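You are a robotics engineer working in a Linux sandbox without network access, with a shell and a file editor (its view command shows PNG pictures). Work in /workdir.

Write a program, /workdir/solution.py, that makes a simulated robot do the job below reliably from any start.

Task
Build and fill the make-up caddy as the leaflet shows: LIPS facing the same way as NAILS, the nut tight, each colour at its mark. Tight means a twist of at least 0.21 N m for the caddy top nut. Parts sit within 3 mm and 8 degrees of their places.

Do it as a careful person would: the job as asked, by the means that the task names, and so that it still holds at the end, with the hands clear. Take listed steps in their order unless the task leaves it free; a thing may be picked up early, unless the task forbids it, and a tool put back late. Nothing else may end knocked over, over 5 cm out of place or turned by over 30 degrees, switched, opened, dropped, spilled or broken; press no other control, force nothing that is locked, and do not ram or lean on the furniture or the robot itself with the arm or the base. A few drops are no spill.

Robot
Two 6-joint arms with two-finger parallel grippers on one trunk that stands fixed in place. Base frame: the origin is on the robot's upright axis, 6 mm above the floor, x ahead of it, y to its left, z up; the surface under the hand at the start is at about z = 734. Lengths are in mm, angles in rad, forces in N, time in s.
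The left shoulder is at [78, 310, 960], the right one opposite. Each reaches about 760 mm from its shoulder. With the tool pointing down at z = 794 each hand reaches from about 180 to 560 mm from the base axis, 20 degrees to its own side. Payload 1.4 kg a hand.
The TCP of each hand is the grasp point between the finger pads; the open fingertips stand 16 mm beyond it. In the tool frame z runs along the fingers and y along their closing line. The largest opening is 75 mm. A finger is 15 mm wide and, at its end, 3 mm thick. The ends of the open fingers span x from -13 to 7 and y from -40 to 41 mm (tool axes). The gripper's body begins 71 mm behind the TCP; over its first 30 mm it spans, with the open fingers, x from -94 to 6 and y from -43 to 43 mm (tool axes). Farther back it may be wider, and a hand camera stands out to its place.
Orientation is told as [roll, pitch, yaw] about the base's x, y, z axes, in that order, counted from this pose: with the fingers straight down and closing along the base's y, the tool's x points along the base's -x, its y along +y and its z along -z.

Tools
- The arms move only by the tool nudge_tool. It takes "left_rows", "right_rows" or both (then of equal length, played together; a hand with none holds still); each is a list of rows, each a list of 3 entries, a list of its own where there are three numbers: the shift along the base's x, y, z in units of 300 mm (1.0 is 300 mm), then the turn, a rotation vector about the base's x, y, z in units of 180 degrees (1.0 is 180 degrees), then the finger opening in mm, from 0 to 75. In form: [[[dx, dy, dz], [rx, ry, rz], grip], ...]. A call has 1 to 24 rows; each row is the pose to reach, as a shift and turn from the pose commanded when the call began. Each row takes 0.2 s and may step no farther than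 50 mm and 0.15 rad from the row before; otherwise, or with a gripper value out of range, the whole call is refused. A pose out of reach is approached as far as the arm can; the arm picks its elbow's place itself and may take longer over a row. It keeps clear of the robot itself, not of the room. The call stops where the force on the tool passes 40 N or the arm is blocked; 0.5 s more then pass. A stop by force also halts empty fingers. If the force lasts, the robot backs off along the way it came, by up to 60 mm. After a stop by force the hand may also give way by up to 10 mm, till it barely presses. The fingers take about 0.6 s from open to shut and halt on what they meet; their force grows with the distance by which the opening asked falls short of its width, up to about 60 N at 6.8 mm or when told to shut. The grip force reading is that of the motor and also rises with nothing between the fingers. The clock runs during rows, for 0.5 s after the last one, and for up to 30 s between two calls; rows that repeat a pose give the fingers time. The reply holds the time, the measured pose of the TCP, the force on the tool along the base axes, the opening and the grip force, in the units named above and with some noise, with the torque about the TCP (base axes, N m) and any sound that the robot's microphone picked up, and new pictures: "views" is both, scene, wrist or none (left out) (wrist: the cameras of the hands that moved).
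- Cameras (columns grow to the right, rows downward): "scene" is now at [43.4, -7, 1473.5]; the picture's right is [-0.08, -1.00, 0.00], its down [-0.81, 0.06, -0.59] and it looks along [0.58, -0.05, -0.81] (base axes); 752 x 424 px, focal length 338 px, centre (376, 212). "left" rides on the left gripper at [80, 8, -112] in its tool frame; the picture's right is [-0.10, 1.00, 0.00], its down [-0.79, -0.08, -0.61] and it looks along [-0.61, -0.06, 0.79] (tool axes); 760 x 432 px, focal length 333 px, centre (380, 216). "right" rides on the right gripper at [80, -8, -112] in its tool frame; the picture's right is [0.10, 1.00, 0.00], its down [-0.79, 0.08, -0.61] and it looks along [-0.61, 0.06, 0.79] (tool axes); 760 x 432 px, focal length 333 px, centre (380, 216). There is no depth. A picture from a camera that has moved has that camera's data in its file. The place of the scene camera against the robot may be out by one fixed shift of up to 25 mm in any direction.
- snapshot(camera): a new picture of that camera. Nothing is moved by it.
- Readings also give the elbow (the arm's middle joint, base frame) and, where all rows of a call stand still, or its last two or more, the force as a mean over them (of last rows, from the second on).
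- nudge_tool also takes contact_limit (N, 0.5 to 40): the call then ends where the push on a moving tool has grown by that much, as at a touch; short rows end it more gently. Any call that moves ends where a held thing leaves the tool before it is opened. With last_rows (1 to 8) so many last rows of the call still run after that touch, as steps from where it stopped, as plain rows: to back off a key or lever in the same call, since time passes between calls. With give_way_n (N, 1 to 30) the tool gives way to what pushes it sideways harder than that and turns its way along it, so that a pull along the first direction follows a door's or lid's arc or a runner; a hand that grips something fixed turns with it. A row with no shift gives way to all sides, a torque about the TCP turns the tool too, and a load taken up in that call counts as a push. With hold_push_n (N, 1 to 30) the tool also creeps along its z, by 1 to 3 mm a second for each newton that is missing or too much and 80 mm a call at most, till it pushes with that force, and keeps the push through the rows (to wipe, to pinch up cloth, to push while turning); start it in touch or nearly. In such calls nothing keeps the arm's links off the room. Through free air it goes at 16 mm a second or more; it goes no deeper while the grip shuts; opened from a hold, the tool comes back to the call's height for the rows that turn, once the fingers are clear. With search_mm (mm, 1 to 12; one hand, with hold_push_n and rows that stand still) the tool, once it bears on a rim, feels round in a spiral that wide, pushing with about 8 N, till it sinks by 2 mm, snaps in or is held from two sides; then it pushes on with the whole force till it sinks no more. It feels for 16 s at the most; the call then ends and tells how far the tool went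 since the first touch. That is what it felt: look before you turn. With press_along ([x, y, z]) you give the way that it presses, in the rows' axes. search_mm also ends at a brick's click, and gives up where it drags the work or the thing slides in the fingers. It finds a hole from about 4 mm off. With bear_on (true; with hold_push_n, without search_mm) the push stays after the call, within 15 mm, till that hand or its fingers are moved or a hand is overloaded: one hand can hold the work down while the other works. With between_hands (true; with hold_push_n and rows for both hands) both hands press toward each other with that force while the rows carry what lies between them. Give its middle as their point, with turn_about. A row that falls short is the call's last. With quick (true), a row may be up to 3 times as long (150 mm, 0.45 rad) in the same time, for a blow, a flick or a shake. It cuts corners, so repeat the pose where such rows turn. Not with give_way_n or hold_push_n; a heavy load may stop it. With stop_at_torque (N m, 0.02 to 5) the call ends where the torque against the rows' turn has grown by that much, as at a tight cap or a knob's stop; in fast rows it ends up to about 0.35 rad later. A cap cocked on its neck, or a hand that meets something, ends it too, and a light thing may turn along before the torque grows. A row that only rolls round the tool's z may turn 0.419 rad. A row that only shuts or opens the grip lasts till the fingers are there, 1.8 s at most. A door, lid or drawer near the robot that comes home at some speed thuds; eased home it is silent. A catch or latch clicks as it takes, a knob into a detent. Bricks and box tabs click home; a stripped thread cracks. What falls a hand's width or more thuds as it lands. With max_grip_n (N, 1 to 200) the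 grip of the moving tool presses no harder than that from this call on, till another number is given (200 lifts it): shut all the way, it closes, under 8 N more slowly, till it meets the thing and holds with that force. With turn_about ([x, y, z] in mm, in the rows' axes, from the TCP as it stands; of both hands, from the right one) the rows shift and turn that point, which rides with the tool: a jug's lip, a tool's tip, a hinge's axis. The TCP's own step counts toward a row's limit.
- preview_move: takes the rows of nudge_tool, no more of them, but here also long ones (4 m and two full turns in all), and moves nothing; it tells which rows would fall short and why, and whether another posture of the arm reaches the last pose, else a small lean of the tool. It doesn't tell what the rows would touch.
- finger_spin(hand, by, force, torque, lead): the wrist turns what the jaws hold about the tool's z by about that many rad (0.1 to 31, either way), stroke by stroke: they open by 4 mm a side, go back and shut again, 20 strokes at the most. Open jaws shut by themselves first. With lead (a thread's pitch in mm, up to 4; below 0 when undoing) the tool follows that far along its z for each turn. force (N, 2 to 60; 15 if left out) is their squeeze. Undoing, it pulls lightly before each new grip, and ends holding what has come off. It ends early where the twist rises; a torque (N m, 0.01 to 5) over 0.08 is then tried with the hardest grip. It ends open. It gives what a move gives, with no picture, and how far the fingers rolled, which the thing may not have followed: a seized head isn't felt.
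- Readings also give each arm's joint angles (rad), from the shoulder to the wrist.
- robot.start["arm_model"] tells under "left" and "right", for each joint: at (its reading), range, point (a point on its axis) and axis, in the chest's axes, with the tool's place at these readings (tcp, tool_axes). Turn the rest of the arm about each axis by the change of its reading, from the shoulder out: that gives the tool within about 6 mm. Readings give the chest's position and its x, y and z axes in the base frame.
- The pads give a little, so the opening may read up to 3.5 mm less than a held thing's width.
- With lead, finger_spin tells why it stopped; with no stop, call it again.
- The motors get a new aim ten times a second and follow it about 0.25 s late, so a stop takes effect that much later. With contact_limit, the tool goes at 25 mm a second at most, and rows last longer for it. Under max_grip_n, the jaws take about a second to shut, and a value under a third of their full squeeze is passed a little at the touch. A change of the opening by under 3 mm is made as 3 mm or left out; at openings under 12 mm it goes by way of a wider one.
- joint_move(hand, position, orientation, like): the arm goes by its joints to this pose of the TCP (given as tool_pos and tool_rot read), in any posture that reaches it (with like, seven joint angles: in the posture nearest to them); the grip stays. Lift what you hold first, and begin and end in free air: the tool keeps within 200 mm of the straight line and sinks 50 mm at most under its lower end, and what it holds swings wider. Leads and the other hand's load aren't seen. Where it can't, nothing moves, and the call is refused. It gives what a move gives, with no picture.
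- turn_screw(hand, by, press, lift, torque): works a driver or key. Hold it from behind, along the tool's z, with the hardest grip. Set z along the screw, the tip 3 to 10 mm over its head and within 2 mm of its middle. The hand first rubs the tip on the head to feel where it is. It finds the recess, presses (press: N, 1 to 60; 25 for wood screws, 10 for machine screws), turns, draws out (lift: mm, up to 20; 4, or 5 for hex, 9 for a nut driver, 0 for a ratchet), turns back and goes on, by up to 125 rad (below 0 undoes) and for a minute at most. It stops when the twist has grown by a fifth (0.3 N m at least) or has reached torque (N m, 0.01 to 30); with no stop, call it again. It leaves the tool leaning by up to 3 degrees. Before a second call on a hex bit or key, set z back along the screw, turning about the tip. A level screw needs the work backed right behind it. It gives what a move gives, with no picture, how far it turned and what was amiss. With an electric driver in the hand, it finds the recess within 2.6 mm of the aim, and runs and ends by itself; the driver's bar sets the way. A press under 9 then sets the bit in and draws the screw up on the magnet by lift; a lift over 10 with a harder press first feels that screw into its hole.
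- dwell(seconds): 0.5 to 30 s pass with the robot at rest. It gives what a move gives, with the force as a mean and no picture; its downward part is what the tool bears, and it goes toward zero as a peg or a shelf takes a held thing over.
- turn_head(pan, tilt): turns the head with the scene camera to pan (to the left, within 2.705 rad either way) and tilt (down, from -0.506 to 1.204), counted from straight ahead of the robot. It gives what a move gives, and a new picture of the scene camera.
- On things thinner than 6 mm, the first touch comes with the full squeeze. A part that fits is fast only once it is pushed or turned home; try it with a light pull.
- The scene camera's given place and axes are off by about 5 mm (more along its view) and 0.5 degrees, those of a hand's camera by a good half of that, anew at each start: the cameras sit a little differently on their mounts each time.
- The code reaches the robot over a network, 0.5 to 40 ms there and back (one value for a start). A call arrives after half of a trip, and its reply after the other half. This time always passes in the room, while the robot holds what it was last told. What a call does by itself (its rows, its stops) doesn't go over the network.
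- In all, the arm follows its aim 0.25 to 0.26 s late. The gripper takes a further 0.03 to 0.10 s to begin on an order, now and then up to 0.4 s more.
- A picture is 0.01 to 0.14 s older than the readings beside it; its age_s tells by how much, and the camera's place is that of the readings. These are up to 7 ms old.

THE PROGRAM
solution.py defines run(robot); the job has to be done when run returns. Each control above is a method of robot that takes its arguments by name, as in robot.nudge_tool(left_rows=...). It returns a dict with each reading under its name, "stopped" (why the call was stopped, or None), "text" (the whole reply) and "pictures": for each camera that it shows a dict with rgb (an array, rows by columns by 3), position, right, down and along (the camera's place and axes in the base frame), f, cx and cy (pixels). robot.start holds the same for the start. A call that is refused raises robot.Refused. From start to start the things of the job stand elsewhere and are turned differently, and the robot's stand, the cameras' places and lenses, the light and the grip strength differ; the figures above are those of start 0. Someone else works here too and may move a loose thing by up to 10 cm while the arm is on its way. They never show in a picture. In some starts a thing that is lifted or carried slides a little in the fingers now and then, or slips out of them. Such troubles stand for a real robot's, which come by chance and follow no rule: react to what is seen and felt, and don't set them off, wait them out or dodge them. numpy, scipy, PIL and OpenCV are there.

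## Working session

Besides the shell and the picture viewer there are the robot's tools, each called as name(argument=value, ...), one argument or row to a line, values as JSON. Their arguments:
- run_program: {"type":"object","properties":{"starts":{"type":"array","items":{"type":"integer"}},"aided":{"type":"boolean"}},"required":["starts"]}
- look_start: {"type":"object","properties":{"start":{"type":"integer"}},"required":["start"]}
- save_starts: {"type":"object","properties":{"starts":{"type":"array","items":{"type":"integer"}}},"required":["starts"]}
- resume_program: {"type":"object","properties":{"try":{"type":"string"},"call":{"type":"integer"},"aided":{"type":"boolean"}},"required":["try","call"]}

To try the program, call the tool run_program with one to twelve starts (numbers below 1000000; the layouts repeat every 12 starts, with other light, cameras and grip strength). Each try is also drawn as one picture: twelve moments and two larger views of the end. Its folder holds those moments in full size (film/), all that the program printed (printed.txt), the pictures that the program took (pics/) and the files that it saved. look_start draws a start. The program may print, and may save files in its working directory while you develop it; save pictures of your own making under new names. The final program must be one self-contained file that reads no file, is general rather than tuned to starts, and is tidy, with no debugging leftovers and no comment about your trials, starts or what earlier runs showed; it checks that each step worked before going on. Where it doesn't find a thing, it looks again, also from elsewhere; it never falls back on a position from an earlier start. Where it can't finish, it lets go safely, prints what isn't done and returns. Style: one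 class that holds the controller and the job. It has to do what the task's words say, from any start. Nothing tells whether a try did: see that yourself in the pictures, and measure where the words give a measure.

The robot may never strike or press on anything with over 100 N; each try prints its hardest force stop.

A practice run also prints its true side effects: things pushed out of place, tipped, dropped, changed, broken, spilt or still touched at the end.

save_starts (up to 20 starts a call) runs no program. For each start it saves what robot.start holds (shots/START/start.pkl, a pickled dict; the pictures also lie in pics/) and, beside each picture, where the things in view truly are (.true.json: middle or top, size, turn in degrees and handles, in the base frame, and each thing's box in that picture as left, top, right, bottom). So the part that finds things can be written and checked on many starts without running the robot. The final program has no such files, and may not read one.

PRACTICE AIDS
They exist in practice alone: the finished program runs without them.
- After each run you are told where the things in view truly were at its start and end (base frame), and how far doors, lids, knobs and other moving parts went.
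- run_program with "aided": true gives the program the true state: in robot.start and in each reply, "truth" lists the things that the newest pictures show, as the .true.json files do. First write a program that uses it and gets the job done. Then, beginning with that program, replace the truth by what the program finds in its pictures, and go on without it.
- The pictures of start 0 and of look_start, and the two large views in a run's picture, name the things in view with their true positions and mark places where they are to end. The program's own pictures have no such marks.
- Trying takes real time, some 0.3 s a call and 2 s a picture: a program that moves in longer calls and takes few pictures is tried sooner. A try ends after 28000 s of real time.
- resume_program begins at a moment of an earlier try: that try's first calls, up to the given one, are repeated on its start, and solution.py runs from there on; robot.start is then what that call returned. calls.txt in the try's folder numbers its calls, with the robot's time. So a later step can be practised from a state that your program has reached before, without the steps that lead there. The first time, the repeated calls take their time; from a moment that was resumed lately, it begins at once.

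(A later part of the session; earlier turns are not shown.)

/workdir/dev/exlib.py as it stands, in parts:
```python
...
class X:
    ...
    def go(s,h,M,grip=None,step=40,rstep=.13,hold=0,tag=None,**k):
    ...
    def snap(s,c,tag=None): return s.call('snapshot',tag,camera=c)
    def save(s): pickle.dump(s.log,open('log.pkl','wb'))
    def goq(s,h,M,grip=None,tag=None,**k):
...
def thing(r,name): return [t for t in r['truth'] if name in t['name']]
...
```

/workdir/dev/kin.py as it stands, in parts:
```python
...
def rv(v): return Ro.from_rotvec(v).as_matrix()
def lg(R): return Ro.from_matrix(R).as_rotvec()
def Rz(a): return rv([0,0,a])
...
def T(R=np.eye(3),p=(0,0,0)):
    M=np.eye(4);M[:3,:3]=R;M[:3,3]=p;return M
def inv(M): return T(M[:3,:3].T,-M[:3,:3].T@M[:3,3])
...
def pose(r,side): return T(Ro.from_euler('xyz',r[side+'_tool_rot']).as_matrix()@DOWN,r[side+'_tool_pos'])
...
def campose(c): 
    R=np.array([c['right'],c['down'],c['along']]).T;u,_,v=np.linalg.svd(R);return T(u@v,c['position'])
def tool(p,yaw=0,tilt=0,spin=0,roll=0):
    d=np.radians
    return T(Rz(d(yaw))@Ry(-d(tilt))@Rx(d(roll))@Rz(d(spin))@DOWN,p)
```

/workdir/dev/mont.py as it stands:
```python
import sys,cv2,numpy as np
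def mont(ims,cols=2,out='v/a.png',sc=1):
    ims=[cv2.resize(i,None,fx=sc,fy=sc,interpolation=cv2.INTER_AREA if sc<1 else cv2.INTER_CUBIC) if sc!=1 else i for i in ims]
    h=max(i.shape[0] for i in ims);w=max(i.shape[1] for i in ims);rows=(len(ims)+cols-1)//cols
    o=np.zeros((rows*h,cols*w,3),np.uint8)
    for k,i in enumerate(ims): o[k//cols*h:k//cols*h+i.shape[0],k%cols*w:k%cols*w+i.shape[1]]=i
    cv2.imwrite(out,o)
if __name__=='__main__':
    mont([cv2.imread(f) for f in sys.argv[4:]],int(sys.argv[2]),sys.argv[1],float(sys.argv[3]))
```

View /workdir/v/b.png

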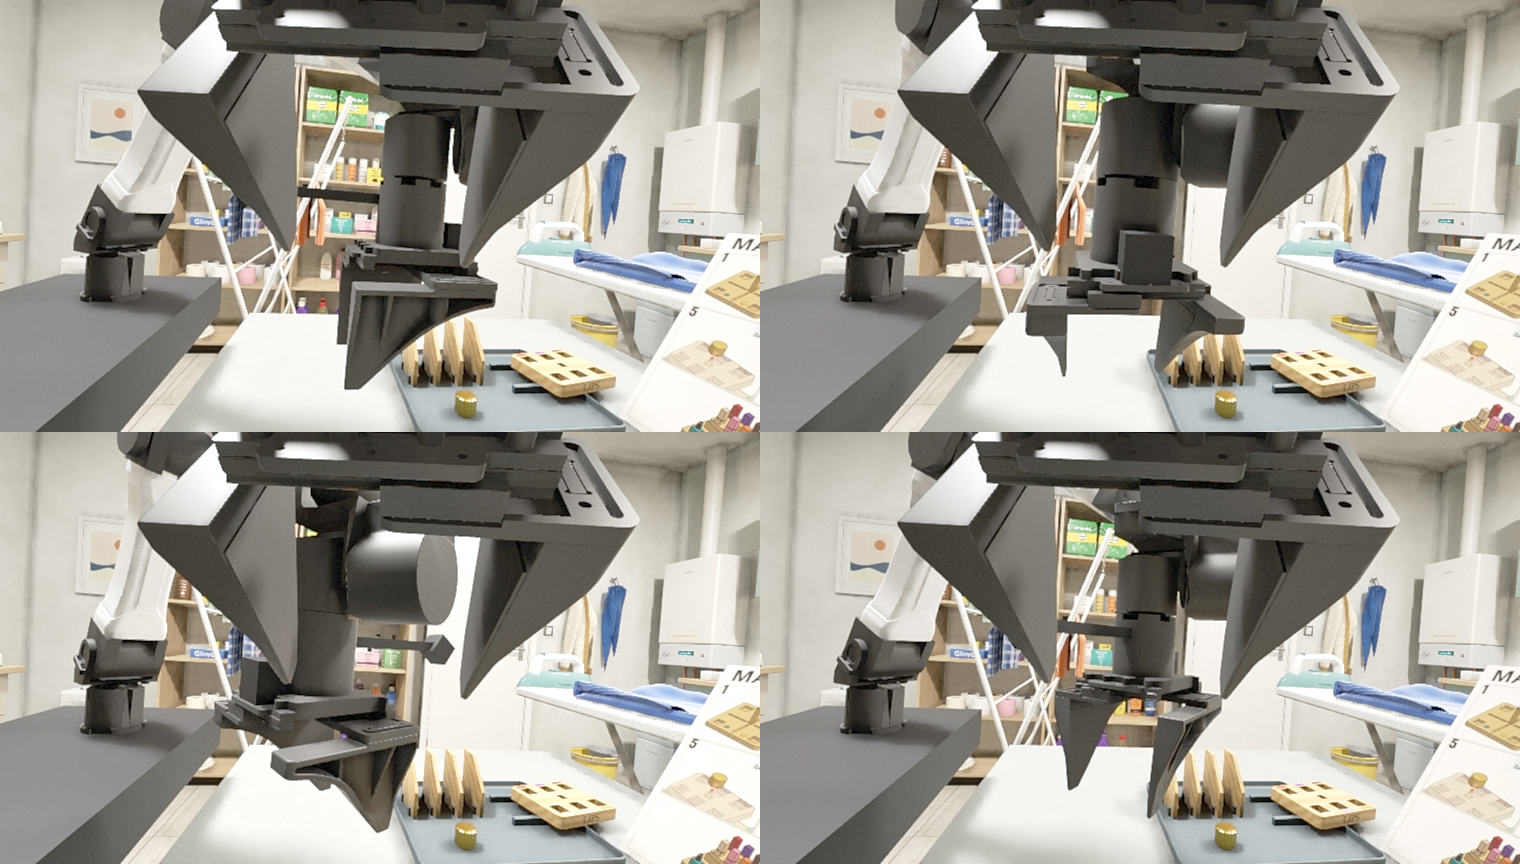

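```bash
cd /workdir; cat > dev/e4.py <<'E'
def run(robot):
    x=X(robot);h='left'
    def p(r): print(r['t'],r[h+'_tool_pos'],r[h+'_contact_force'],r[h+'_ft_torque'],r[h+'_finger_gap'],r[h+'_grip_force'],[(t['centre'],t['yaw'],t['tilt']) for t in thing(r,'base')])
    try:
        b=np.array(thing(robot.start,'base')[0]['centre']);b[2]+=62-40
        x.goq(h,tool(b+[-5,5,100],-45,20));x.snap(h)
        p(x.go(h,tool(b+[-5,5,0],-45,20),step=20));x.snap(h)
        p(x.go(h,x.cmd[h],grip=0,hold=4));x.snap(h)
        for i in range(5): p(x.go(h,T(p=[-20,0,0])@x.cmd[h],step=5))
        for i in range(5):
            M=x.cmd[h].copy();M[:3,:3]=Rz(.2)@M[:3,:3];p(x.go(h,M,rstep=.04))
        for i in range(4): p(x.go(h,T(p=[0,0,8])@x.cmd[h],step=5))
        x.snap(h)
        for i in range(4): p(x.go(h,T(p=[0,0,-8])@x.cmd[h],step=5))
        p(x.go(h,x.cmd[h],grip=75,hold=4));p(x.go(h,T(p=[0,0,100])@x.cmd[h]));x.snap('scene')
    finally: x.save()
E
cat dev/kin.py dev/exlib.py dev/e4.py > solution.py
```

```text
(no output)
```

run_program(
  starts=[5],
  aided=true,
)

```text
start 5: the program ran to its end; ended at 32 s after 28 calls; force stops 0; side effects: none; picture: runs/005_start5/film.png
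truly, at the start (base frame, mm): caddy base middle [476.0, 43.0, 803.0], turned 135.0 degrees; caddy divider middle [434.0, 359.0, 789.0], turned -88.0 degrees; caddy divider middle [469.0, 360.0, 789.0], turned -88.0 degrees; caddy divider middle [504.0, 362.0, 789.0], turned -88.0 degrees; caddy divider middle [539.0, 363.0, 789.0], turned -88.0 degrees; teal nail varnish middle [608.0, -267.0, 783.0], turned -79.0 degrees; yellow nail varnish middle [603.0, -167.0, 783.0], turned -99.0 degrees; blue nail varnish middle [660.0, -315.0, 783.0], turned -72.0 degrees; green nail varnish middle [655.0, -215.0, 783.0], turned -92.0 degrees; caddy top tier middle [628.0, 403.0, 767.0], turned 57.0 degrees; beige square lipstick middle [532.0, -246.0, 783.0], turned -87.0 degrees; pink square lipstick middle [475.0, -314.0, 783.0], turned -87.0 degrees; orange square lipstick middle [528.0, -181.0, 783.0], turned -87.0 degrees; red square lipstick middle [472.0, -249.0, 783.0], turned -87.0 degrees; purple square lipstick middle [535.0, -311.0, 783.0], turned -87.0 degrees; brown square lipstick middle [469.0, -184.0, 783.0], turned -87.0 degrees
truly, at the end (base frame, mm): caddy base middle [365.0, 52.0, 803.0], turned -167.0 degrees; caddy divider middle [434.0, 359.0, 789.0], turned -88.0 degrees; caddy divider middle [469.0, 360.0, 789.0], turned -88.0 degrees; caddy divider middle [504.0, 362.0, 789.0], turned -88.0 degrees; caddy divider middle [539.0, 363.0, 789.0], turned -88.0 degrees; teal nail varnish middle [608.0, -267.0, 783.0], turned -79.0 degrees; yellow nail varnish middle [603.0, -167.0, 783.0], turned -99.0 degrees; blue nail varnish middle [660.0, -315.0, 783.0], turned -72.0 degrees; green nail varnish middle [655.0, -215.0, 783.0], turned -92.0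 degrees; caddy top tier middle [628.0, 403.0, 767.0], turned 57.0 degrees; beige square lipstick middle [532.0, -246.0, 783.0], turned -87.0 degrees; pink square lipstick middle [475.0, -314.0, 783.0], turned -87.0 degrees; orange square lipstick middle [528.0, -181.0, 783.0], turned -87.0 degrees; red square lipstick middle [472.0, -249.0, 783.0], turned -87.0 degrees; purple square lipstick middle [535.0, -311.0, 783.0], turned -87.0 degrees; brown square lipstick middle [469.0, -184.0, 783.0], turned -87.0 degrees
3.6 [472.6, 50.3, 834.1] [1.0, 0.4, 1.6] [0.12, 0.06, 0.03] 75.0 0.0 [([476.0, 43.0, 803.0], 135.0, 0)]
5.6 [472.9, 51.0, 831.8] [1.2, 1.8, 1.5] [-0.33, 0.28, -0.13] 12.0 50.7 [([475.0, 43.0, 803.0], 135.0, 0)]
7.0 [470.3, 50.3, 832.6] [9.9, -0.8, 2.7] [-0.14, 0.69, -0.33] 12.0 51.1 [([474.0, 43.0, 804.0], 135.0, 1)]
8.4 [460.4, 49.8, 833.6] [7.6, -0.5, 2.5] [-0.36, 0.29, 0.01] 12.0 50.9 [([465.0, 42.0, 806.0], 138.0, 2)]
9.7 [439.2, 47.0, 832.2] [6.4, -1.6, 1.9] [-0.11, 0.6, 0.1] 12.0 50.9 [([443.0, 39.0, 805.0], 139.0, 1)]
11.1 [418.6, 45.5, 831.8] [8.2, -0.4, 1.9] [-0.24, 0.61, 0.11] 12.0 51.2 [([422.0, 36.0, 804.0], 139.0, 1)]
12.4 [398.5, 43.8, 831.3] [7.5, -2.4, -0.5] [-0.32, 0.29, 0.17] 12.0 51.5 [([402.0, 34.0, 804.0], 139.0, 1)]
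14.1 [389.4, 45.3, 830.3] [5.5, -1.1, 0.7] [-0.24, 0.0, -0.46] 12.0 51.2 [([392.0, 35.0, 803.0], 144.0, 0)]
15.8 [384.8, 44.8, 829.6] [1.0, -0.6, -0.1] [0.4, -0.12, -0.5] 12.3 51.2 [([388.0, 35.0, 803.0], 151.0, 0)]
17.6 [384.8, 49.3, 829.8] [3.7, 0.7, -1.2] [0.54, 0.08, -0.43] 12.1 50.3 [([388.0, 41.0, 803.0], 165.0, 0)]
19.3 [385.1, 53.7, 830.0] [1.1, 2.0, -0.1] [0.52, -0.03, -0.48] 12.2 50.9 [([390.0, 47.0, 803.0], 177.0, 0)]
21.0 [385.5, 58.5, 830.3] [2.2, 3.3, 1.0] [0.62, 0.15, -0.55] 12.3 50.9 [([390.0, 53.0, 803.0], -173.0, 0)]
22.0 [381.7, 60.0, 831.2] [1.0, 2.7, -3.5] [0.39, -0.17, -0.42] 12.0 50.8 [([386.0, 55.0, 803.0], -169.0, 0)]
22.9 [375.5, 59.4, 832.5] [-2.4, 4.9, -5.7] [0.23, -0.29, -0.21] 12.0 51.2 [([380.0, 54.0, 803.0], -168.0, 0)]
23.9 [369.1, 59.6, 833.6] [-1.4, 2.2, -6.5] [0.18, -0.27, -0.14] 12.0 51.1 [([372.0, 54.0, 804.0], -168.0, 1)]
24.8 [365.5, 58.9, 836.4] [-0.2, 1.3, -7.7] [-0.03, -0.19, 0.03] 11.8 51.2 [([368.0, 53.0, 806.0], -167.0, 2)]
25.8 [365.2, 58.7, 836.0] [1.3, 0.3, -5.5] [0.11, -0.05, -0.05] 11.8 50.7 [([367.0, 53.0, 806.0], -167.0, 2)]
26.8 [364.7, 58.6, 835.5] [-1.9, 0.2, -0.8] [0.18, -0.23, 0.13] 12.0 51.2 [([367.0, 53.0, 806.0], -167.0, 2)]
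27.7 [363.0, 58.5, 832.8] [-2.0, -0.5, 0.5] [0.2, -0.27, 0.09] 12.0 51.2 [([365.0, 52.0, 803.0], -167.0, 0)]
28.6 [362.3, 58.1, 832.2] [0.0, -1.1, 5.5] [0.23, 0.03, 0.12] 11.8 50.8 [([365.0, 52.0, 803.0], -167.0, 0)]
31.0 [362.6, 59.3, 832.4] [-0.1, 0.0, 0.5] [-0.01, 0.0, 0.0] 74.6 0.1 [([365.0, 52.0, 803.0], -167.0, 0)]
32.2 [371.2, 50.1, 917.5] [1.1, -1.3, -1.7] [-0.03, -0.05, 0.01] 74.6 0.1 [([365.0, 52.0, 803.0], -167.0, 0)]
```

```bash
cd /workdir
cat > dev/gf.py <<'E'
"""dev geometry fitter"""
import sys;sys.path.insert(0,'dev')
from kin import *
from mont import mont
import pickle,cv2,json,glob
from types import SimpleNamespace as NS
np.set_printoptions(precision=2,suppress=True,linewidth=170)
def unit(v): return v/np.maximum(np.linalg.norm(v,axis=-1,keepdims=True),1e-12)
def app(M,P): return P@M[:3,:3].T+M[:3,3]
def ex(d): return T(rv(d[3:]),d[:3])
def dlog(M): return np.r_[M[:3,3],lg(M[:3,:3])]
def proj(c,P): return P[...,:2]/np.maximum(P[...,2:],1)*c['f']+[c['cx']-.5,c['cy']-.5]
def jac(c,P,n):
    z=P[:,2:];g=c['f']*np.c_[n/z,-(n*P[:,:2]).sum(1,keepdims=True)/z**2];return g
def peaks(c,uv,t,R,k=3,half=2):
    if 'fl' not in c: c['fl']=cv2.GaussianBlur(c['rgb'].astype(np.float32),(0,0),.6)
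    n=np.c_[t[:,1],-t[:,0]];s=np.arange(-R-1,R+1.01,.5);a=0
    for o in range(-half,half+1):
        m=(uv[:,None]+o*t[:,None]+s[None,:,None]*n[:,None]).astype(np.float32)
        a=a+cv2.remap(c['fl'],m[...,0],m[...,1],cv2.INTER_CUBIC,borderMode=cv2.BORDER_REPLICATE)
    a/=2*half+1
    g=np.linalg.norm(a[:,2:]-a[:,:-2],axis=2);l,m,r=g[:,:-2],g[:,1:-1],g[:,2:]
    st=np.where((m>=l)&(m>r),m,0);pos=s[2:-2]+.25*(l-r)/np.minimum(l-2*m+r,-1e-6)
    i=np.argsort(-st,1)[:,:k];return np.take_along_axis(pos,i,1),np.take_along_axis(st,i,1),n
def pick(pos,st,sig,thr=5):
    sc=np.minimum(st,25)*(st>thr)/(1+(pos/sig)**2);i=sc.argmax(1);r=np.arange(len(i));return pos[r,i]*(sc[r,i]>0),np.minimum(st[r,i]/20,1)*(sc[r,i]>0)
def draw(c,uv,col=None,k=2,gamma=1):
    im=cv2.resize(((c['rgb'][:,:,::-1]/255.)**gamma*255).astype(np.uint8),None,fx=k,fy=k,interpolation=cv2.INTER_CUBIC)
    for i,p in enumerate(uv):
        x,y=((p+.5)*k).astype(int)
        if 0<=x<im.shape[1] and 0<=y<im.shape[0]: cv2.circle(im,(x,y),1,(0,0,255) if col is None or not col[i] else (0,200,0),-1)
    return im
CAM={'left':T(np.array([[-.099,.995,0],[-.787,-.0785,-.612],[-.609,-.0605,.791]]).T,(81.3,7.3,-110.7)),'right':T(np.array([[.097,.995,0],[-.787,.0767,-.612],[-.609,.0594,.791]]).T,(79.75,-6.9,-110.9))}
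for h in CAM: u,_,v=np.linalg.svd(CAM[h][:3,:3]);CAM[h][:3,:3]=u@v
E
cat > dev/g3.py <<'E'
from gf import *
for h in CAM:
    A=[]
    for s in range(20):
        d=pickle.load(open(f'shots/{s}/start.pkl','rb'));A.append(dlog(inv(CAM[h])@inv(pose(d,h))@campose(d['pictures'][h])))
    print(np.mean(A,0)*[1,1,1,1e3,1e3,1e3],np.std(A,0)*[1,1,1,1e3,1e3,1e3])
# stereo of finger silhouettes: in the planes through the camera that contain the tool's y
ims=[]
for s in(2,3,5):
  L=pickle.load(open(f'runs/003_start{s}/log.pkl','rb'))
  for h in('left','right'):
    G=[(L[i-1][2][h+'_finger_gap'],r['pictures'][h]) for i,(n,t,r,c) in enumerate(L) if t=='grip' and h in r['pictures']]
    out=[]
    for ang in (32,34,36,38,41,44,47,50,52):
        a=np.radians(ang);ys=np.linspace(-.75,.75,1501)
        D=np.c_[-np.sin(a)+0*ys,ys,np.cos(a)+0*ys]@CAM[h][:3,:3];E=[]
        for g,c in G:
            m=proj(c,D).astype(np.float32);v=cv2.remap(c['rgb'].astype(np.float32).mean(2),m[None,:,0],m[None,:,1],cv2.INTER_LINEAR)[0]
            dk=v<105;e=[]
            for sg in(-1,1):
                y0=(sg*(g/2+1+(ang-30)*.4)-CAM[h][1,3])/(75/np.sin(a));idx=np.where(dk)[0];i=idx[np.abs(ys[idx]-y0).argmin()]
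                lo=hi=i
                while lo>0 and dk[lo]:lo-=1
                while hi<1500 and dk[hi]:hi+=1
                e+=[ys[lo],ys[hi]]
            E.append([g]+e)
        E=np.array(E);w=(E[:,4]-E[:,1])/2
        from scipy.stats import theilslopes
        k,b=theilslopes(w,E[:,0]/2,method='joint')[:2];dep=1/k
        out.append([CAM[h][0,3]-dep*np.sin(a),b*dep,CAM[h][2,3]+dep*np.cos(a)])
    print(s,h,np.round(out,1).tolist())
E
python3 dev/g3.py
```

```text
[ 0.08 -0.05 -0.05 -0.11  0.81 -1.15] [0.16 0.2  0.14 1.08 1.13 1.07]
[ 0.23 -0.07 -0.02 -0.14  0.28 -0.41] [0.2  0.13 0.13 0.9  1.24 1.25]
2 left [[11.4, 4.3, 1.2], [12.7, 5.7, -9.1], [12.6, 6.8, -16.2], [10.6, 10.1, -20.2], [10.8, 13.9, -29.6], [11.2, 17.1, -38.1], [11.6, 20.0, -45.7], [11.9, 22.6, -52.4], [11.5, 24.1, -56.2]]
2 right [[4.1, 4.2, 10.2], [4.0, 5.8, 1.5], [4.1, 7.2, -6.7], [4.1, 9.8, -14.0], [3.8, 14.0, -23.6], [5.0, 17.1, -33.5], [4.4, 20.6, -40.7], [4.9, 23.2, -48.1], [3.8, 24.8, -51.6]]
3 left [[9.2, 3.0, 4.7], [7.9, 4.7, -2.0], [8.1, 6.0, -10.0], [8.3, 7.3, -17.3], [8.5, 10.9, -27.0], [8.6, 14.4, -35.4], [9.6, 17.3, -43.8], [11.9, 19.2, -52.4], [11.8, 20.9, -56.4]]
3 right [[9.7, 4.4, 1.1], [9.9, 5.8, -7.4], [9.7, 7.2, -14.5], [11.3, 9.6, -23.3], [9.7, 13.8, -30.3], [10.3, 16.8, -39.0], [10.3, 20.0, -46.1], [10.6, 22.5, -52.9], [9.8, 24.3, -56.2]]
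5 left [[-6.7, 12.5, 30.1], [7.8, 6.5, -1.8], [8.2, 8.3, -10.1], [8.2, 11.3, -17.1], [8.1, 15.3, -26.5], [8.5, 18.6, -35.3], [9.1, 21.5, -43.4], [8.7, 24.1, -49.8], [10.5, 23.6, -55.4]]
5 right [[10.3, 4.8, 0.3], [9.2, 6.5, -6.3], [9.6, 8.0, -14.4], [10.7, 10.4, -22.5], [10.1, 14.4, -30.8], [10.2, 17.8, -38.8], [11.0, 20.4, -46.8], [10.7, 23.1, -53.0], [9.4, 24.8, -55.9]]
```

```bash
cd /workdir; cat > dev/g4.py <<'E'
from gf import *
V=[]
for s in range(20):
    d=pickle.load(open(f'shots/{s}/start.pkl','rb'))
    for h in CAM: V.append((s,h,d[h+'_finger_gap'],d['pictures'][h]))
for s in(2,3,5):
  L=pickle.load(open(f'runs/003_start{s}/log.pkl','rb'))
  for h in CAM: V+=[(s,h,L[i-1][2][h+'_finger_gap'],r['pictures'][h]) for i,(n,t,r,c) in enumerate(L) if t=='grip' and h in r['pictures']]
Z=np.array([12,3,-5,-12,-19,-28,-36,-44,-52.]);ZB=np.array([10,0,-12,-24,-36.])
g0=np.r_[np.full(9,7.),[2.7,4.2,5.7,7.2,10,14,17,20,23],[-6,-11,-20,-30,-42],np.zeros(5),[7,14.5,1.2]]
gs=np.r_[np.full(9,1.5),np.full(9,2),np.full(5,10),np.full(5,1.),[.05,3,.01]]
def model(g,gap,cy):
    P=[];D=[]
    for sg in(-1,1):
        lines=[np.c_[g[:9],g[9:18],Z]]
        if gap/2-sg*cy>8: lines.append(np.c_[g[18:23],g[23:28],ZB])
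        for l in lines:
            l=(l+[0,gap/2,0])*[1,sg,1]
            for a,b in zip(l,l[1:]):
                for t in(.17,.5,.83): P.append(a+(b-a)*t);D.append(b-a)
        for k in range(3): P.append([g[28],sg*(gap/2+g[30]),g[29]]);D.append([0,1,0])
    return np.array(P),unit(np.array(D,float))
keys=sorted({(s,h) for s,h,_,_ in V});m=np.zeros((len(keys),6));g=g0.copy();ng=len(g);ms=np.array([2,2,2,.004,.004,.004])
# coarse
for s,h,gap,c in V[:40]:
    P,D=model(g,gap,CAM[h][1,3]);best=[]
    gr=cv2.GaussianBlur(np.log(c['rgb'].astype(np.float32).mean(2)+10),(0,0),1.5);gx,gy=cv2.Sobel(gr,-1,1,0),cv2.Sobel(gr,-1,0,1)
    for d in np.mgrid[-6:6.1:1,-6:6.1:1,-6:6.1:2].reshape(3,-1).T:
        Q=app(inv(CAM[h]),P)-d;uv=proj(c,Q);t=unit(proj(c,Q+D@CAM[h][:3,:3])-uv);i=np.round(uv).astype(int)
        best.append((np.minimum(np.abs(gx[i[:,1],i[:,0]]*t[:,1]-gy[i[:,1],i[:,0]]*t[:,0]),1.5).sum(),tuple(d)))
    m[keys.index((s,h)),:3]=max(best)[1]
for it,sig in enumerate([4,3,2,2,1.5,1,1,.7,.7,.5,.5,.5]):
    H=np.diag(np.r_[1/gs**2,np.tile(1/ms**2,len(keys))]);b=H@np.r_[g0-g,-m.ravel()];rs=[];ims=[]
    for s,h,gap,c in V:
        k=keys.index((s,h));A=inv(CAM[h]@ex(m[k]));P,D=model(g,gap,CAM[h][1,3]);Q=app(A,P);uv=proj(c,Q);t=unit(proj(c,app(A,P+D))-uv)
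        pos,st,n=peaks(c,uv,t,int(3*sig+2),half=1);r,w=pick(pos,st,sig*2);w=w/(1+(r/sig)**2)**2/.5**2
        G=jac(c,Q,n);J=np.c_[np.array([((model(g+e,gap,CAM[h][1,3])[0]-P)@A[:3,:3].T*G).sum(1) for e in np.eye(ng)]).T,-G,-np.cross(Q,G)]
        ix=np.r_[:ng,ng+6*k:ng+6*k+6];H[np.ix_(ix,ix)]+=J.T@(J*w[:,None]);b[ix]+=J.T@(w*r);rs.append(np.median(np.abs(r)))
        if it==11 and s==3 and h=='left': ims.append(draw(c,uv,np.abs(r)<.5,2,.6)[300:750,300:1250])
    d=np.linalg.solve(H,b);g+=d[:ng];m+=d[ng:].reshape(-1,6)
print(np.array(rs));print(np.c_[g[:9],g[9:18],Z].T,np.c_[g[18:23],g[23:28],ZB].T,g[28:],sep='\n')
for j in(0,1): print(m[j::2].mean(0)*[1,1,1,1e3,1e3,1e3],m[j::2].std(0)*[1,1,1,1e3,1e3,1e3])
print(np.sqrt(np.diag(np.linalg.inv(H)))[ng:].reshape(-1,6)[[0,4]]*[1,1,1,1e3,1e3,1e3])
pickle.dump({k:v for k,v in zip(keys,m)},open('dev/mounts.pkl','wb'))
mont([ims[0],ims[3]],2,'v/a.png',.8)
E
time python3 dev/g4.py
```

```text
[0.07 0.06 0.11 0.11 0.11 0.1  0.09 0.11 0.07 0.1  0.08 0.1  0.09 0.1  0.15 0.07 0.1  0.13 0.08 0.06 0.06 0.05 0.05 0.15 0.09 0.07 0.09 0.08 0.11 0.07 0.06 0.1  0.16
 0.07 0.09 0.1  0.09 0.11 0.12 0.06 0.09 0.08 0.07 0.2  0.44 0.1  0.06 0.08 0.05 0.16 0.21 0.08 0.1  0.12 0.19 0.07 0.48 0.1  0.06 0.1  0.19 0.06 0.48 0.08 0.1  0.06
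 0.07 0.1  0.42 0.07 0.13 0.07 0.06 0.1  0.29 0.06]
[[  6.54   6.62   6.48   6.86   6.86   6.9    6.95   6.88   7.54]
 [  3.45   5.     6.5    7.61  10.59  14.32  17.63  21.06  23.58]
 [ 12.     3.    -5.   -12.   -19.   -28.   -36.   -44.   -52.  ]]
[[ -9.5  -18.31 -29.51 -40.42 -50.21]
 [  0.     0.08   0.94   1.68   2.18]
 [ 10.     0.   -12.   -24.   -36.  ]]
[ 6.99 15.05  1.2 ]
[-0.08  0.63 -0.95  0.3   0.02 -0.98] [1.55 2.09 3.15 2.38 1.86 2.54]
[-1.55 -0.09 -1.3  -0.6  -0.18 -0.77] [1.59 1.57 2.9  2.45 1.85 3.1 ]
[[0.44 0.31 0.29 1.78 2.63 1.46]
 [0.11 0.24 0.23 0.99 0.76 0.5 ]]
real	0m9.274s
user	0m9.144s
sys	0m0.414s
```

View /workdir/v/a.png

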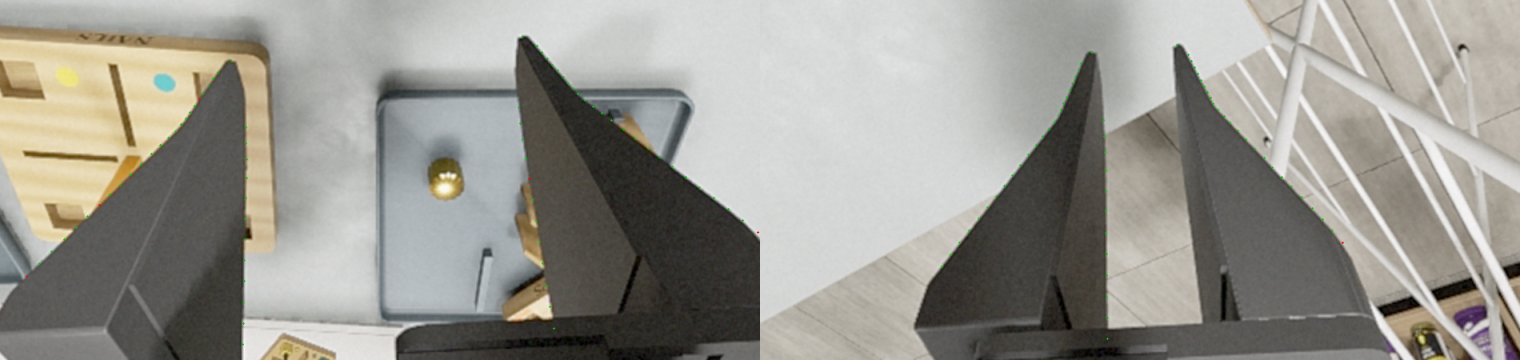

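```bash
cd /workdir
python3 - <<'E'
import sys;sys.path.insert(0,'dev')
from gf import *
L=pickle.load(open('runs/003_start2/log.pkl','rb'))
cs=[r['pictures']['left']['rgb'][:,:,::-1] for n,t,r,c in L if t=='base' and 'left' in r['pictures']]
R=lambda f:cv2.imread('runs/'+f+'.png')
z=lambda a,k:cv2.resize(a[::-1,::-1],None,fx=k,fy=k,interpolation=cv2.INTER_CUBIC)
f=sorted(glob.glob('runs/004_start0/pics/*right.png'))[-1]
mont([z(cs[7][0:200,0:200],2.5),z(R('002_start0/pics/023_right')[20:220,340:540],2.5),z(cv2.imread(f)[5:105,190:315],4),z(R('002_start0/pics/008_left')[325:400,15:115],5),z(R('002_start0/pics/015_left')[120:195,575:675],5),z(cs[6][90:190,20:160],3.5)],3)
im=cv2.imread('v/a.png');cv2.imwrite('v/a.png',im[:875])
E
```

```text
(no output)
```

View /workdir/v/a.png

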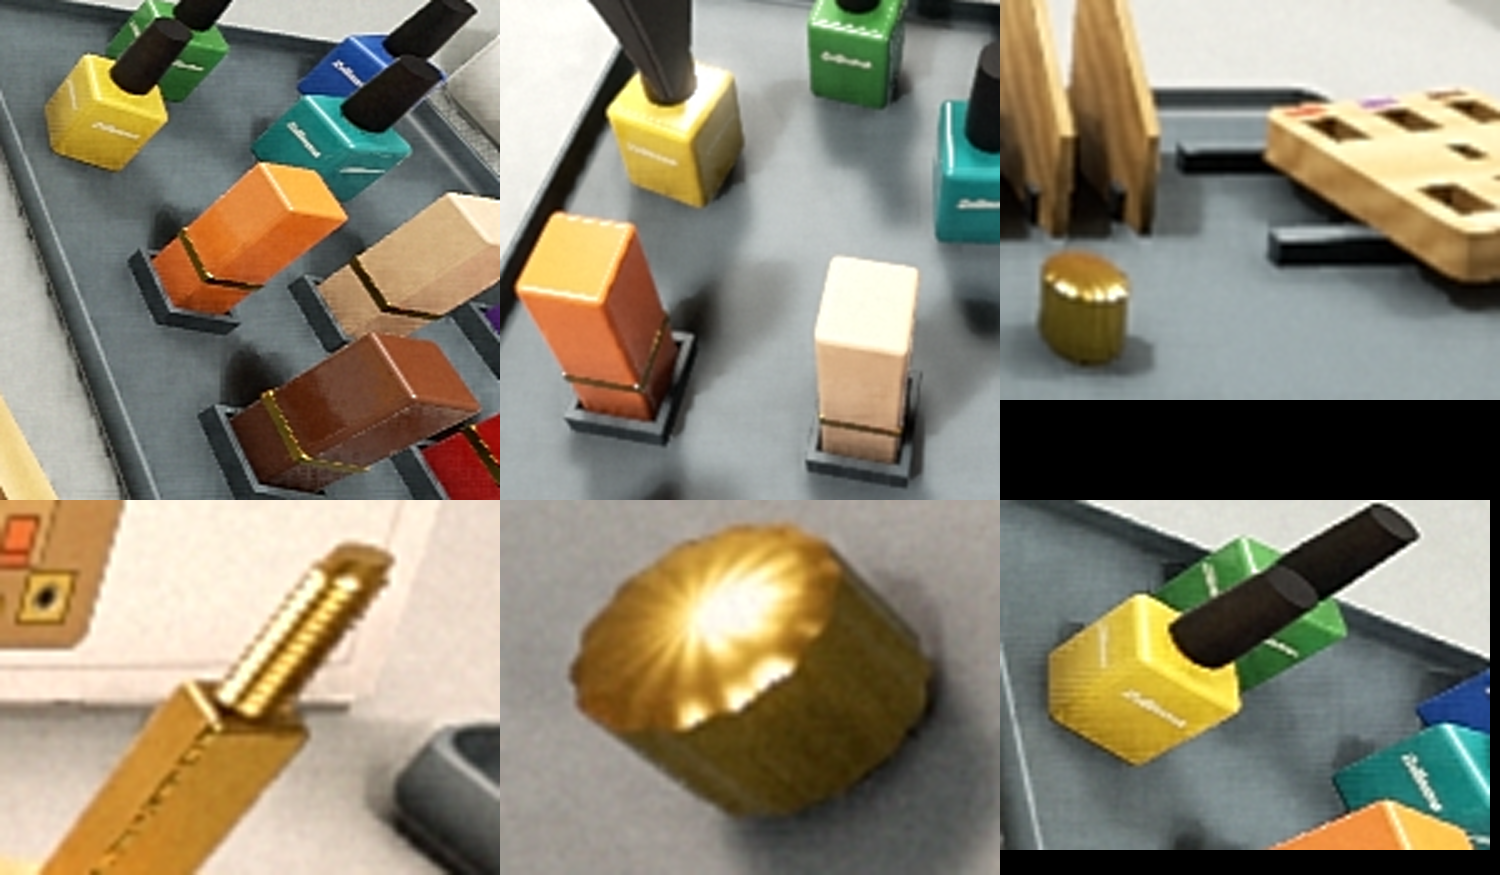

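```bash
cd /workdir; cat > dev/sh.py <<'E'
from gf import *
UP=np.array([0,0,1.])
def rect(w,d,x=0,y=0): return np.array([[1,1],[-1,1],[-1,-1],[1,-1]])*[w/2,d/2]+[x,y]
def circle(r,x=0,y=0,n=24):
    a=np.arange(n)*2*np.pi/n;return np.c_[x+r*np.cos(a),y+r*np.sin(a)]
def rounded(w,d,r):
    a=np.linspace(0,np.pi/2,5)
    return np.vstack([c+r*np.c_[np.cos(a+k*np.pi/2),np.sin(a+k*np.pi/2)] for k,c in enumerate(rect(w-2*r,d-2*r))])
def lift(o,z): return np.c_[o,np.full(len(o),z)]
def solid(lo,hi,bevel=0.,foot=1.,top=1.):
    nx=np.roll(lo,-1,0);side=unit(np.cross(nx-lo,hi-lo));up=unit(hi.mean(0)-lo.mean(0));E=[];n=len(lo)
    for i in range(n):
        E.append((lo[i],hi[i],side[i-1],side[i],bevel,1.))
        if top: E.append((hi[i],hi[(i+1)%n],up,side[i],bevel,top))
        if foot: E.append((lo[i],nx[i],-up,side[i],bevel,foot))
    N=np.vstack([side,up,-up]);return E,[np.c_[N,-(N*np.vstack([lo,hi[0],lo[0]])).sum(1)-bevel]]
def prism(o,z0,z1,**k): return solid(lift(o,z0),lift(o,z1),**k)
def line(o,z,w=1.):
    p=lift(o,z);return [(a,b,UP,UP,0,w) for a,b in zip(p,np.roll(p,-1,0))],[]
def shape(pieces,step=3.01):
    S=[];solids=[]
    for E,so in pieces:
        solids+=so
        for a,b,n1,n2,r,w in E:
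            L=np.linalg.norm(b-a);n=max(1,int(L/step));t=(np.arange(n)+.5)/n
            S+=[np.r_[a+(b-a)*x,(b-a)/L,n1,n2,r,w,L/n,len(solids)-1] for x in t]
    S=np.array(S);return NS(P=S[:,:3],D=S[:,3:6],N1=S[:,6:9],N2=S[:,9:12],r=S[:,12],w=S[:,13],len=S[:,14],own=S[:,15],solids=solids)
G0=dict(bH=20,bR=12,px=70,py=68,pw=31,s0=13.6,s1=86.4,sw=6.8,dx=34,dy=73,dr=8,postw=12,posth=106,studr=4,studh=124.3,
 tR=8,tx=40,ty=29,tw=21,th=12.8,my=44.5,mw=22,md=6,tW=120,tD=100,tH=18,dvx=-3,dvz=43,dvL=72,dvH=85,dvT=6,vH=40,vb=2,vr0=8,vr1=7,vW=30,vT=74,lb=1.5,lW=20,lT=74,nr=14,nH=24,nb=1.5,
 trayh=6,f=0,k1=0,ox=0,oy=0,bW=210,bD=200)
def shapes(g):
    g=NS(**g);q=[(1,1),(1,-1),(-1,1),(-1,-1)];m,l=(g.s0+g.s1)/2,g.s1-g.s0
    base=[prism(rounded(g.bW,g.bD,g.bR),0,g.bH,foot=.3)]+[line(rect(g.pw,g.pw,a*g.px,b*g.py),g.bH) for a,b in q]+[line(circle(g.dr,a*g.dx,b*g.dy,16),g.bH) for a,b in q]
    base+=[line(rect(l,g.sw,a*m,0),g.bH) for a in(1,-1)]+[line(rect(g.sw,l,0,a*m),g.bH) for a in(1,-1)]+[prism(rect(g.postw,g.postw),g.bH,g.posth,foot=.3),prism(circle(g.studr,n=12),g.posth,g.studh,foot=0)]
    tier=[prism(rounded(g.tW,g.tD,g.tR),0,g.tH),line(rect(g.th,g.th),g.tH)]
    for a in(-1,0,1):
        for b in(-1,1): tier+=[line(rect(g.tw,g.tw,a*g.tx,b*g.ty),g.tH),line(rect(g.mw,g.md,a*g.tx,b*g.my),g.tH,.3)]
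    o=np.array([[-g.dvL/2,0,0],[g.dvL/2,0,0],[g.dvL/2,0,g.dvz],[g.dvx,0,g.dvH],[-g.dvL/2,0,g.dvH]])
    return dict(base=shape(base),tier=shape(tier),divider=shape([solid(o+[0,g.dvT/2,0],o-[0,g.dvT/2,0])]),
      varnish=shape([prism(rect(g.vW-2*g.vb,g.vW-2*g.vb),g.vb,g.vH-g.vb,bevel=g.vb),solid(lift(circle(g.vr0),g.vH),lift(circle(g.vr1),g.vT))]),
      lipstick=shape([prism(rect(g.lW-2*g.lb,g.lW-2*g.lb),9,g.lT-g.lb,bevel=g.lb,foot=0)]),nut=shape([prism(circle(g.nr-g.nb),g.nb,g.nH-g.nb,bevel=g.nb)]))
def outline(s,eye):
    v=unit(eye-s.P);a,b=(v*s.N1).sum(1),(v*s.N2).sum(1);cs=(s.N1*s.N2).sum(1);sil=a*b<0
    ok=sil|((np.minimum(a,b)>.12)&((cs<.85)|(cs>.9999)))
    n=unit(np.cross(v,s.D));n*=np.sign((n*(s.N1+s.N2)).sum(1))[:,None]
    P=s.P+s.r[:,None]*np.where(sil[:,None],n,unit(s.N1+s.N2))
    return P,ok*s.w*np.where(sil|(s.r==0),1,.1)
def hidden(pl,eye,P):
    a=pl[:,:3]@eye+pl[:,3];d=(P-eye)@pl[:,:3].T;d=np.where(np.abs(d)<1e-9,1e-9,d);t=-a/d
    return np.where(d<0,t,0).max(1).clip(0)<np.minimum(np.where(d>0,t,1).min(1),.995)
def gmask(h,gap,mount,c):
    m=np.zeros((432,760),np.uint8);A=inv(CAM[h]@ex(mount))
    F=np.array([[7,0,15.5],[7,3,15.5],[-4,0,15.5],[7,7.6,-12],[-30,0,-12],[7,0,-12],[7,27,-56],[7,0,-56],[-70,0,-56]])
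    for sg in(1,-1):
        for f in(F[:6],F[3:]): cv2.fillConvexPoly(m,cv2.convexHull(proj(c,app(A,(f+[0,gap/2,0])*[1,sg,1])).round().astype(np.int32)),1)
    f=np.array([[x,y*max(gap/2+27,48),z] for x in(7,-60) for y in(1,-1) for z in(-52,-100)]);cv2.fillConvexPoly(m,cv2.convexHull(proj(c,app(A,f)).round().astype(np.int32)),1)
    m[[0,-1]]=1;m[:,[0,-1]]=1
    return cv2.dilate(m,np.ones((9,9)))
E
cat > dev/g5.py <<'E'
from sh import *
mounts=pickle.load(open('dev/mounts.pkl','rb'))
g=dict(G0);names=list(g);gs=np.array([{'f':.01,'k1':.02,'ox':2,'oy':2,'bW':.002,'bD':.002,'trayh':1}.get(n,3) for n in names])
def cam(c,Q,g):
    x=Q[:,:2]/np.maximum(Q[:,2:],1);return x*(1+g['f']+g['k1']*np.minimum((x*x).sum(1,keepdims=True),3))*c['f']+[c['cx']-.5+g['ox'],c['cy']-.5+g['oy']]
runs=[]
for s in(2,3,5):
    L=pickle.load(open(f'runs/003_start{s}/log.pkl','rb'));obs=[]
    for t in L[0][2]['truth']:
        k=t['name'].split()[-1]
        if k in('tray','nut'): continue
        obs.append(NS(k=k,M=T(Rz(np.radians(t['yaw'])),t['centre'][:2]+[t['foot_top_z'][0]])))
    d=[o for o in obs if o.k=='divider'][0];obs.append(NS(k='nut',M=d.M@T(p=Rz(np.radians(93))@[45,-102,0])))
    for o in obs:o.M0=o.M.copy()
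    V=[NS(h=h,c=r['pictures'][h],r=L[i-1][2],cmd=c[h],C=campose(r['pictures'][h]),m=gmask(h,75,mounts[s,h],r['pictures'][h])) for i,(n,t,r,c) in enumerate(L) if t=='base' for h in r['pictures']]
    runs.append((s,obs,V))
def samples(v,obs,S):
    out=[]
    for j,o in enumerate(obs):
        A=inv(v.C)@o.M;s=S[o.k];P,w=outline(s,inv(A)[:3,3]);Q=app(A,P);uv=cam(v.c,Q,g);i=np.round(uv).astype(int).clip(0,[759,431]);ix=np.where((w>0)&(v.m[i[:,1],i[:,0]]==0)&(Q[:,2]>30))[0]
        for o2 in obs:
            if len(ix)==0: break
            if np.linalg.norm(o2.M[:3,3]-o.M[:3,3])>330: continue
            B=inv(o2.M)@v.C
            for k,pl in enumerate(S[o2.k].solids): ix=ix[~hidden(pl,B[:3,3],app(B,Q[ix]))|((s.own[ix]==k)&(o2 is o))]
        if len(ix):
            t=cam(v.c,Q[ix]+s.D[ix]@A[:3,:3].T,g)-uv[ix];out.append((j,ix,Q[ix],uv[ix],unit(t),w[ix]*np.minimum(np.linalg.norm(t,axis=1)*s.len[ix]/5,1)))
    return out
S=shapes(g)
for s,obs,V in runs:
    for v in V:
        f=cv2.GaussianBlur(v.c['rgb'].astype(np.float32),(0,0),1.5);gx,gy=cv2.Sobel(f,-1,1,0)/8,cv2.Sobel(f,-1,0,1)/8
        E=np.array([np.maximum(np.linalg.norm(gx*np.sin(a)-gy*np.cos(a),axis=2)-np.linalg.norm(gx*np.cos(a)+gy*np.sin(a),axis=2),0).clip(0,12) for a in np.arange(8)*np.pi/8])
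        for rng,st,bl in((.12,.012,3),(.016,.004,1)):
            Eb=np.array([cv2.GaussianBlur(e,(0,0),bl) for e in E]);o=samples(v,obs,S);Q,t,w=[np.concatenate([x[k] for x in o])[::4] for k in(2,4,5)];b=np.round(np.arctan2(t[:,1],t[:,0])/np.pi*8).astype(int)%8
            a=np.arange(-rng,rng+1e-6,st);W=np.array(np.meshgrid(a,a,a)).reshape(3,-1).T;pv=app(inv(CAM[v.h]),np.array([-44,0,-200.]))*(bl>1)
            i=np.round(proj(v.c,(Q-pv)@rv(W)+pv)).astype(int).clip(0,[759,431]);R=rv(W[(Eb[b,i[...,1],i[...,0]]@w).argmax()]);v.C=v.C@T(R,pv-R@pv)
        for sig in(8,6,5,4,3,2,2,1.5):
            o=samples(v,obs,S);Q,uv,t,w=[np.concatenate([x[k] for x in o]) for k in(2,3,4,5)];pos,st,n=peaks(v.c,uv,t,int(2*sig+2),half=1);r,w2=pick(pos,st,sig*2);w=w*w2/(1+(r/sig)**2)**2;G=jac(v.c,Q,n);J=np.c_[-G,-np.cross(Q,G)]
            v.C=v.C@ex(np.linalg.solve(J.T@(J*w[:,None])+np.diag([.5]*3+[1e4]*3),J.T@(w*r)))
        del v.c['fl']
pickle.dump(runs,open('dev/ba0.pkl','wb'))
E
cat > dev/g6.py <<'E'
src=open('dev/g5.py').read();exec(src[:src.index('runs=[]')]);exec(src[src.index('def samples'):src.index('S=shapes(g)\nfor')])
runs=pickle.load(open('dev/ba0.pkl','rb'));ng=len(names)
for it,sig in enumerate((3,2,2,1.5,1,1,.7,.5,.5,.4,.4,.4)):
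    S=shapes(g);SP=[shapes({**g,n:g[n]+1e-5}) for n in names];N=ng+6*sum(len(o)+len(V) for s,o,V in runs);H=np.zeros((N,N));b=np.zeros(N);H[:ng,:ng]=np.diag(1/gs**2);b[:ng]=[(G0[n]-g[n])/s**2 for n,s in zip(names,gs)];o0=ng
    dep={k:[i for i,n in enumerate(names) if n in('f','k1','ox','oy') or not np.array_equal(SP[i][k].P,S[k].P)] for k in S}
    for s,obs,V in runs:
        for j,o in enumerate(obs):
            o.i=o0+6*j;w=1/np.array([1e-4]*3+[1e-6]*3 if o.k=='base' else [2,2,1,1e-4,1e-4,.02])**2;H[o.i:o.i+6,o.i:o.i+6]+=np.diag(w);b[o.i:o.i+6]+=w*dlog(inv(o.M)@o.M0)
        o0+=6*len(obs)
        for v in V:
            v.i=o0;o0+=6;H[v.i:o0,v.i:o0]+=np.diag([.1]*3+[1e3]*3);v.uv=[];v.res=[];v.H=np.zeros((6,6))
            for j,ix,Q,uv,t,w in samples(v,obs,S):
                o=obs[j];A=inv(v.C)@o.M;pos,st,n=peaks(v.c,uv,t,int(2*sig+2),half=1);r,w2=pick(pos,st,sig*2);w=w*w2/(1+(r/sig)**2)**2/.3**2;G=jac(v.c,Q,n);Go=G@A[:3,:3];eye=inv(A)[:3,3]
                J=np.c_[np.array([((cam(v.c,app(A,outline(SP[i][o.k],eye)[0][ix]),{**g,names[i]:g[names[i]]+1e-5})-uv)*n).sum(1)/1e-5 for i in dep[o.k]]).T,Go,np.cross(app(inv(A),Q),Go),-G,-np.cross(Q,G)]
                k=np.r_[dep[o.k],o.i:o.i+6,v.i:v.i+6];Hh=J.T@(J*w[:,None]);H[np.ix_(k,k)]+=Hh;b[k]+=J.T@(w*r);v.uv+=list(uv);v.res+=list(np.where(w2>0,r,9));v.H+=Hh[-6:,-6:]
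            del v.c['fl']
    d=np.linalg.solve(H,b)*1.3
    for i,n in enumerate(names): g[n]+=d[i]
    for s,obs,V in runs:
        for o in obs:o.M=o.M@ex(d[o.i:o.i+6])
        for v in V:v.C=v.C@ex(d[v.i:v.i+6])
print({n:round(float(x),4 if n in('f','k1') else 2) for n,x in g.items()})
for s,obs,V in runs:
    print(np.array([np.median(np.abs(v.res)) for v in V]));print([(o.k[0],round(float(o.M[2,3]-obs[0].M[2,3]),1)) for o in obs])
pickle.dump(runs,open('dev/ba1.pkl','wb'))
v=runs[0][2][7];cv2.imwrite('v/a.png',draw(v.c,v.uv,np.abs(v.res)<.5)[:520])
E
time python3 dev/g5.py; time python3 dev/g6.py
```

```text
{'bH': 19.76, 'bR': 11.78, 'px': 70.01, 'py': 68.01, 'pw': 31.29, 's0': 13.62, 's1': 86.41, 'sw': 6.55, 'dx': 33.63, 'dy': 73.5, 'dr': 7.98, 'postw': 11.05, 'posth': 103.5, 'studr': 3.83, 'studh': 121.1, 'tR': 8.51, 'tx': 39.98, 'ty': 29.01, 'tw': 20.62, 'th': 12.19, 'my': 44.75, 'mw': 21.32, 'md': 10.79, 'tW': 120.47, 'tD': 100.34, 'tH': 17.32, 'dvx': -3.04, 'dvz': 38.92, 'dvL': 70.84, 'dvH': 83.62, 'dvT': 5.97, 'vH': 42.59, 'vb': 7.06, 'vr0': 8.12, 'vr1': 6.97, 'vW': 32.05, 'vT': 74.85, 'lb': 1.84, 'lW': 20.08, 'lT': 72.01, 'nr': 13.82, 'nH': 21.01, 'nb': 0.94, 'trayh': 6.0, 'f': -0.0009, 'k1': -0.0001, 'ox': -0.01, 'oy': -0.15, 'bW': 210.0, 'bD': 200.0}
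[0.13 0.12 0.09 0.17 0.15 0.11 0.13 0.14 0.07 0.15 0.11 0.12 0.12 0.11 0.11 0.1  0.12 0.14 0.14 0.13 0.09 0.13 0.14 0.13 0.17 0.14 0.12 0.13 0.95 0.11 0.13 0.65 0.11
 0.13 0.16 0.82 0.18 0.11 0.16 0.14 0.13 0.73 0.1  0.11]
[('b', 0.0), ('d', 4.9), ('d', 4.9), ('d', 5.0), ('d', 4.9), ('v', 2.9), ('v', 3.0), ('v', 3.0), ('v', 2.9), ('t', 16.3), ('l', 6.3), ('l', 6.1), ('l', 6.2), ('l', 6.0), ('l', 5.3), ('l', 5.8), ('n', 7.3)]
[0.22 0.2  0.16 0.13 0.13 0.1  0.27 0.16 0.18 0.2  0.14 0.19 0.19 0.15 0.15 0.15 0.13 0.14 0.63 0.19 1.06 0.38 0.12 0.14 0.1  0.12 0.11 0.11 0.09 0.08 0.1  0.14 0.1
 0.15 0.11 0.14 0.12 0.12 0.11 0.14 0.12 0.12 0.13 0.09]
[('b', 0.0), ('d', 4.7), ('d', 4.9), ('d', 5.0), ('d', 4.8), ('v', 2.8), ('v', 3.0), ('v', 3.0), ('v', 2.9), ('t', 16.3), ('l', 6.2), ('l', 5.8), ('l', 6.2), ('l', 5.8), ('l', 5.5), ('l', 5.7), ('n', 7.4)]
[0.08 0.13 0.11 0.11 0.12 0.12 0.1  0.11 0.08 0.13 0.16 0.12 0.13 0.12 0.12 0.09 0.08 0.09 0.11 0.13 0.12 0.14 0.14 0.11 0.18 0.15 0.11 0.12 0.09 0.1  0.71 0.11 0.09
 0.13 0.14 0.16 0.13 0.15 0.12 0.2  0.24 0.1  0.12 0.12]
[('b', 0.0), ('d', 4.6), ('d', 4.5), ('d', 4.6), ('d', 4.5), ('v', 3.1), ('v', 3.3), ('v', 3.1), ('v', 3.0), ('t', 16.0), ('l', 6.5), ('l', 6.1), ('l', 6.4), ('l', 6.0), ('l', 5.9), ('l', 6.0), ('n', 7.2)]
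real	1m0.292s
user	1m9.363s
sys	0m4.618s

real	1m12.485s
user	1m11.943s
sys	0m0.708s
```

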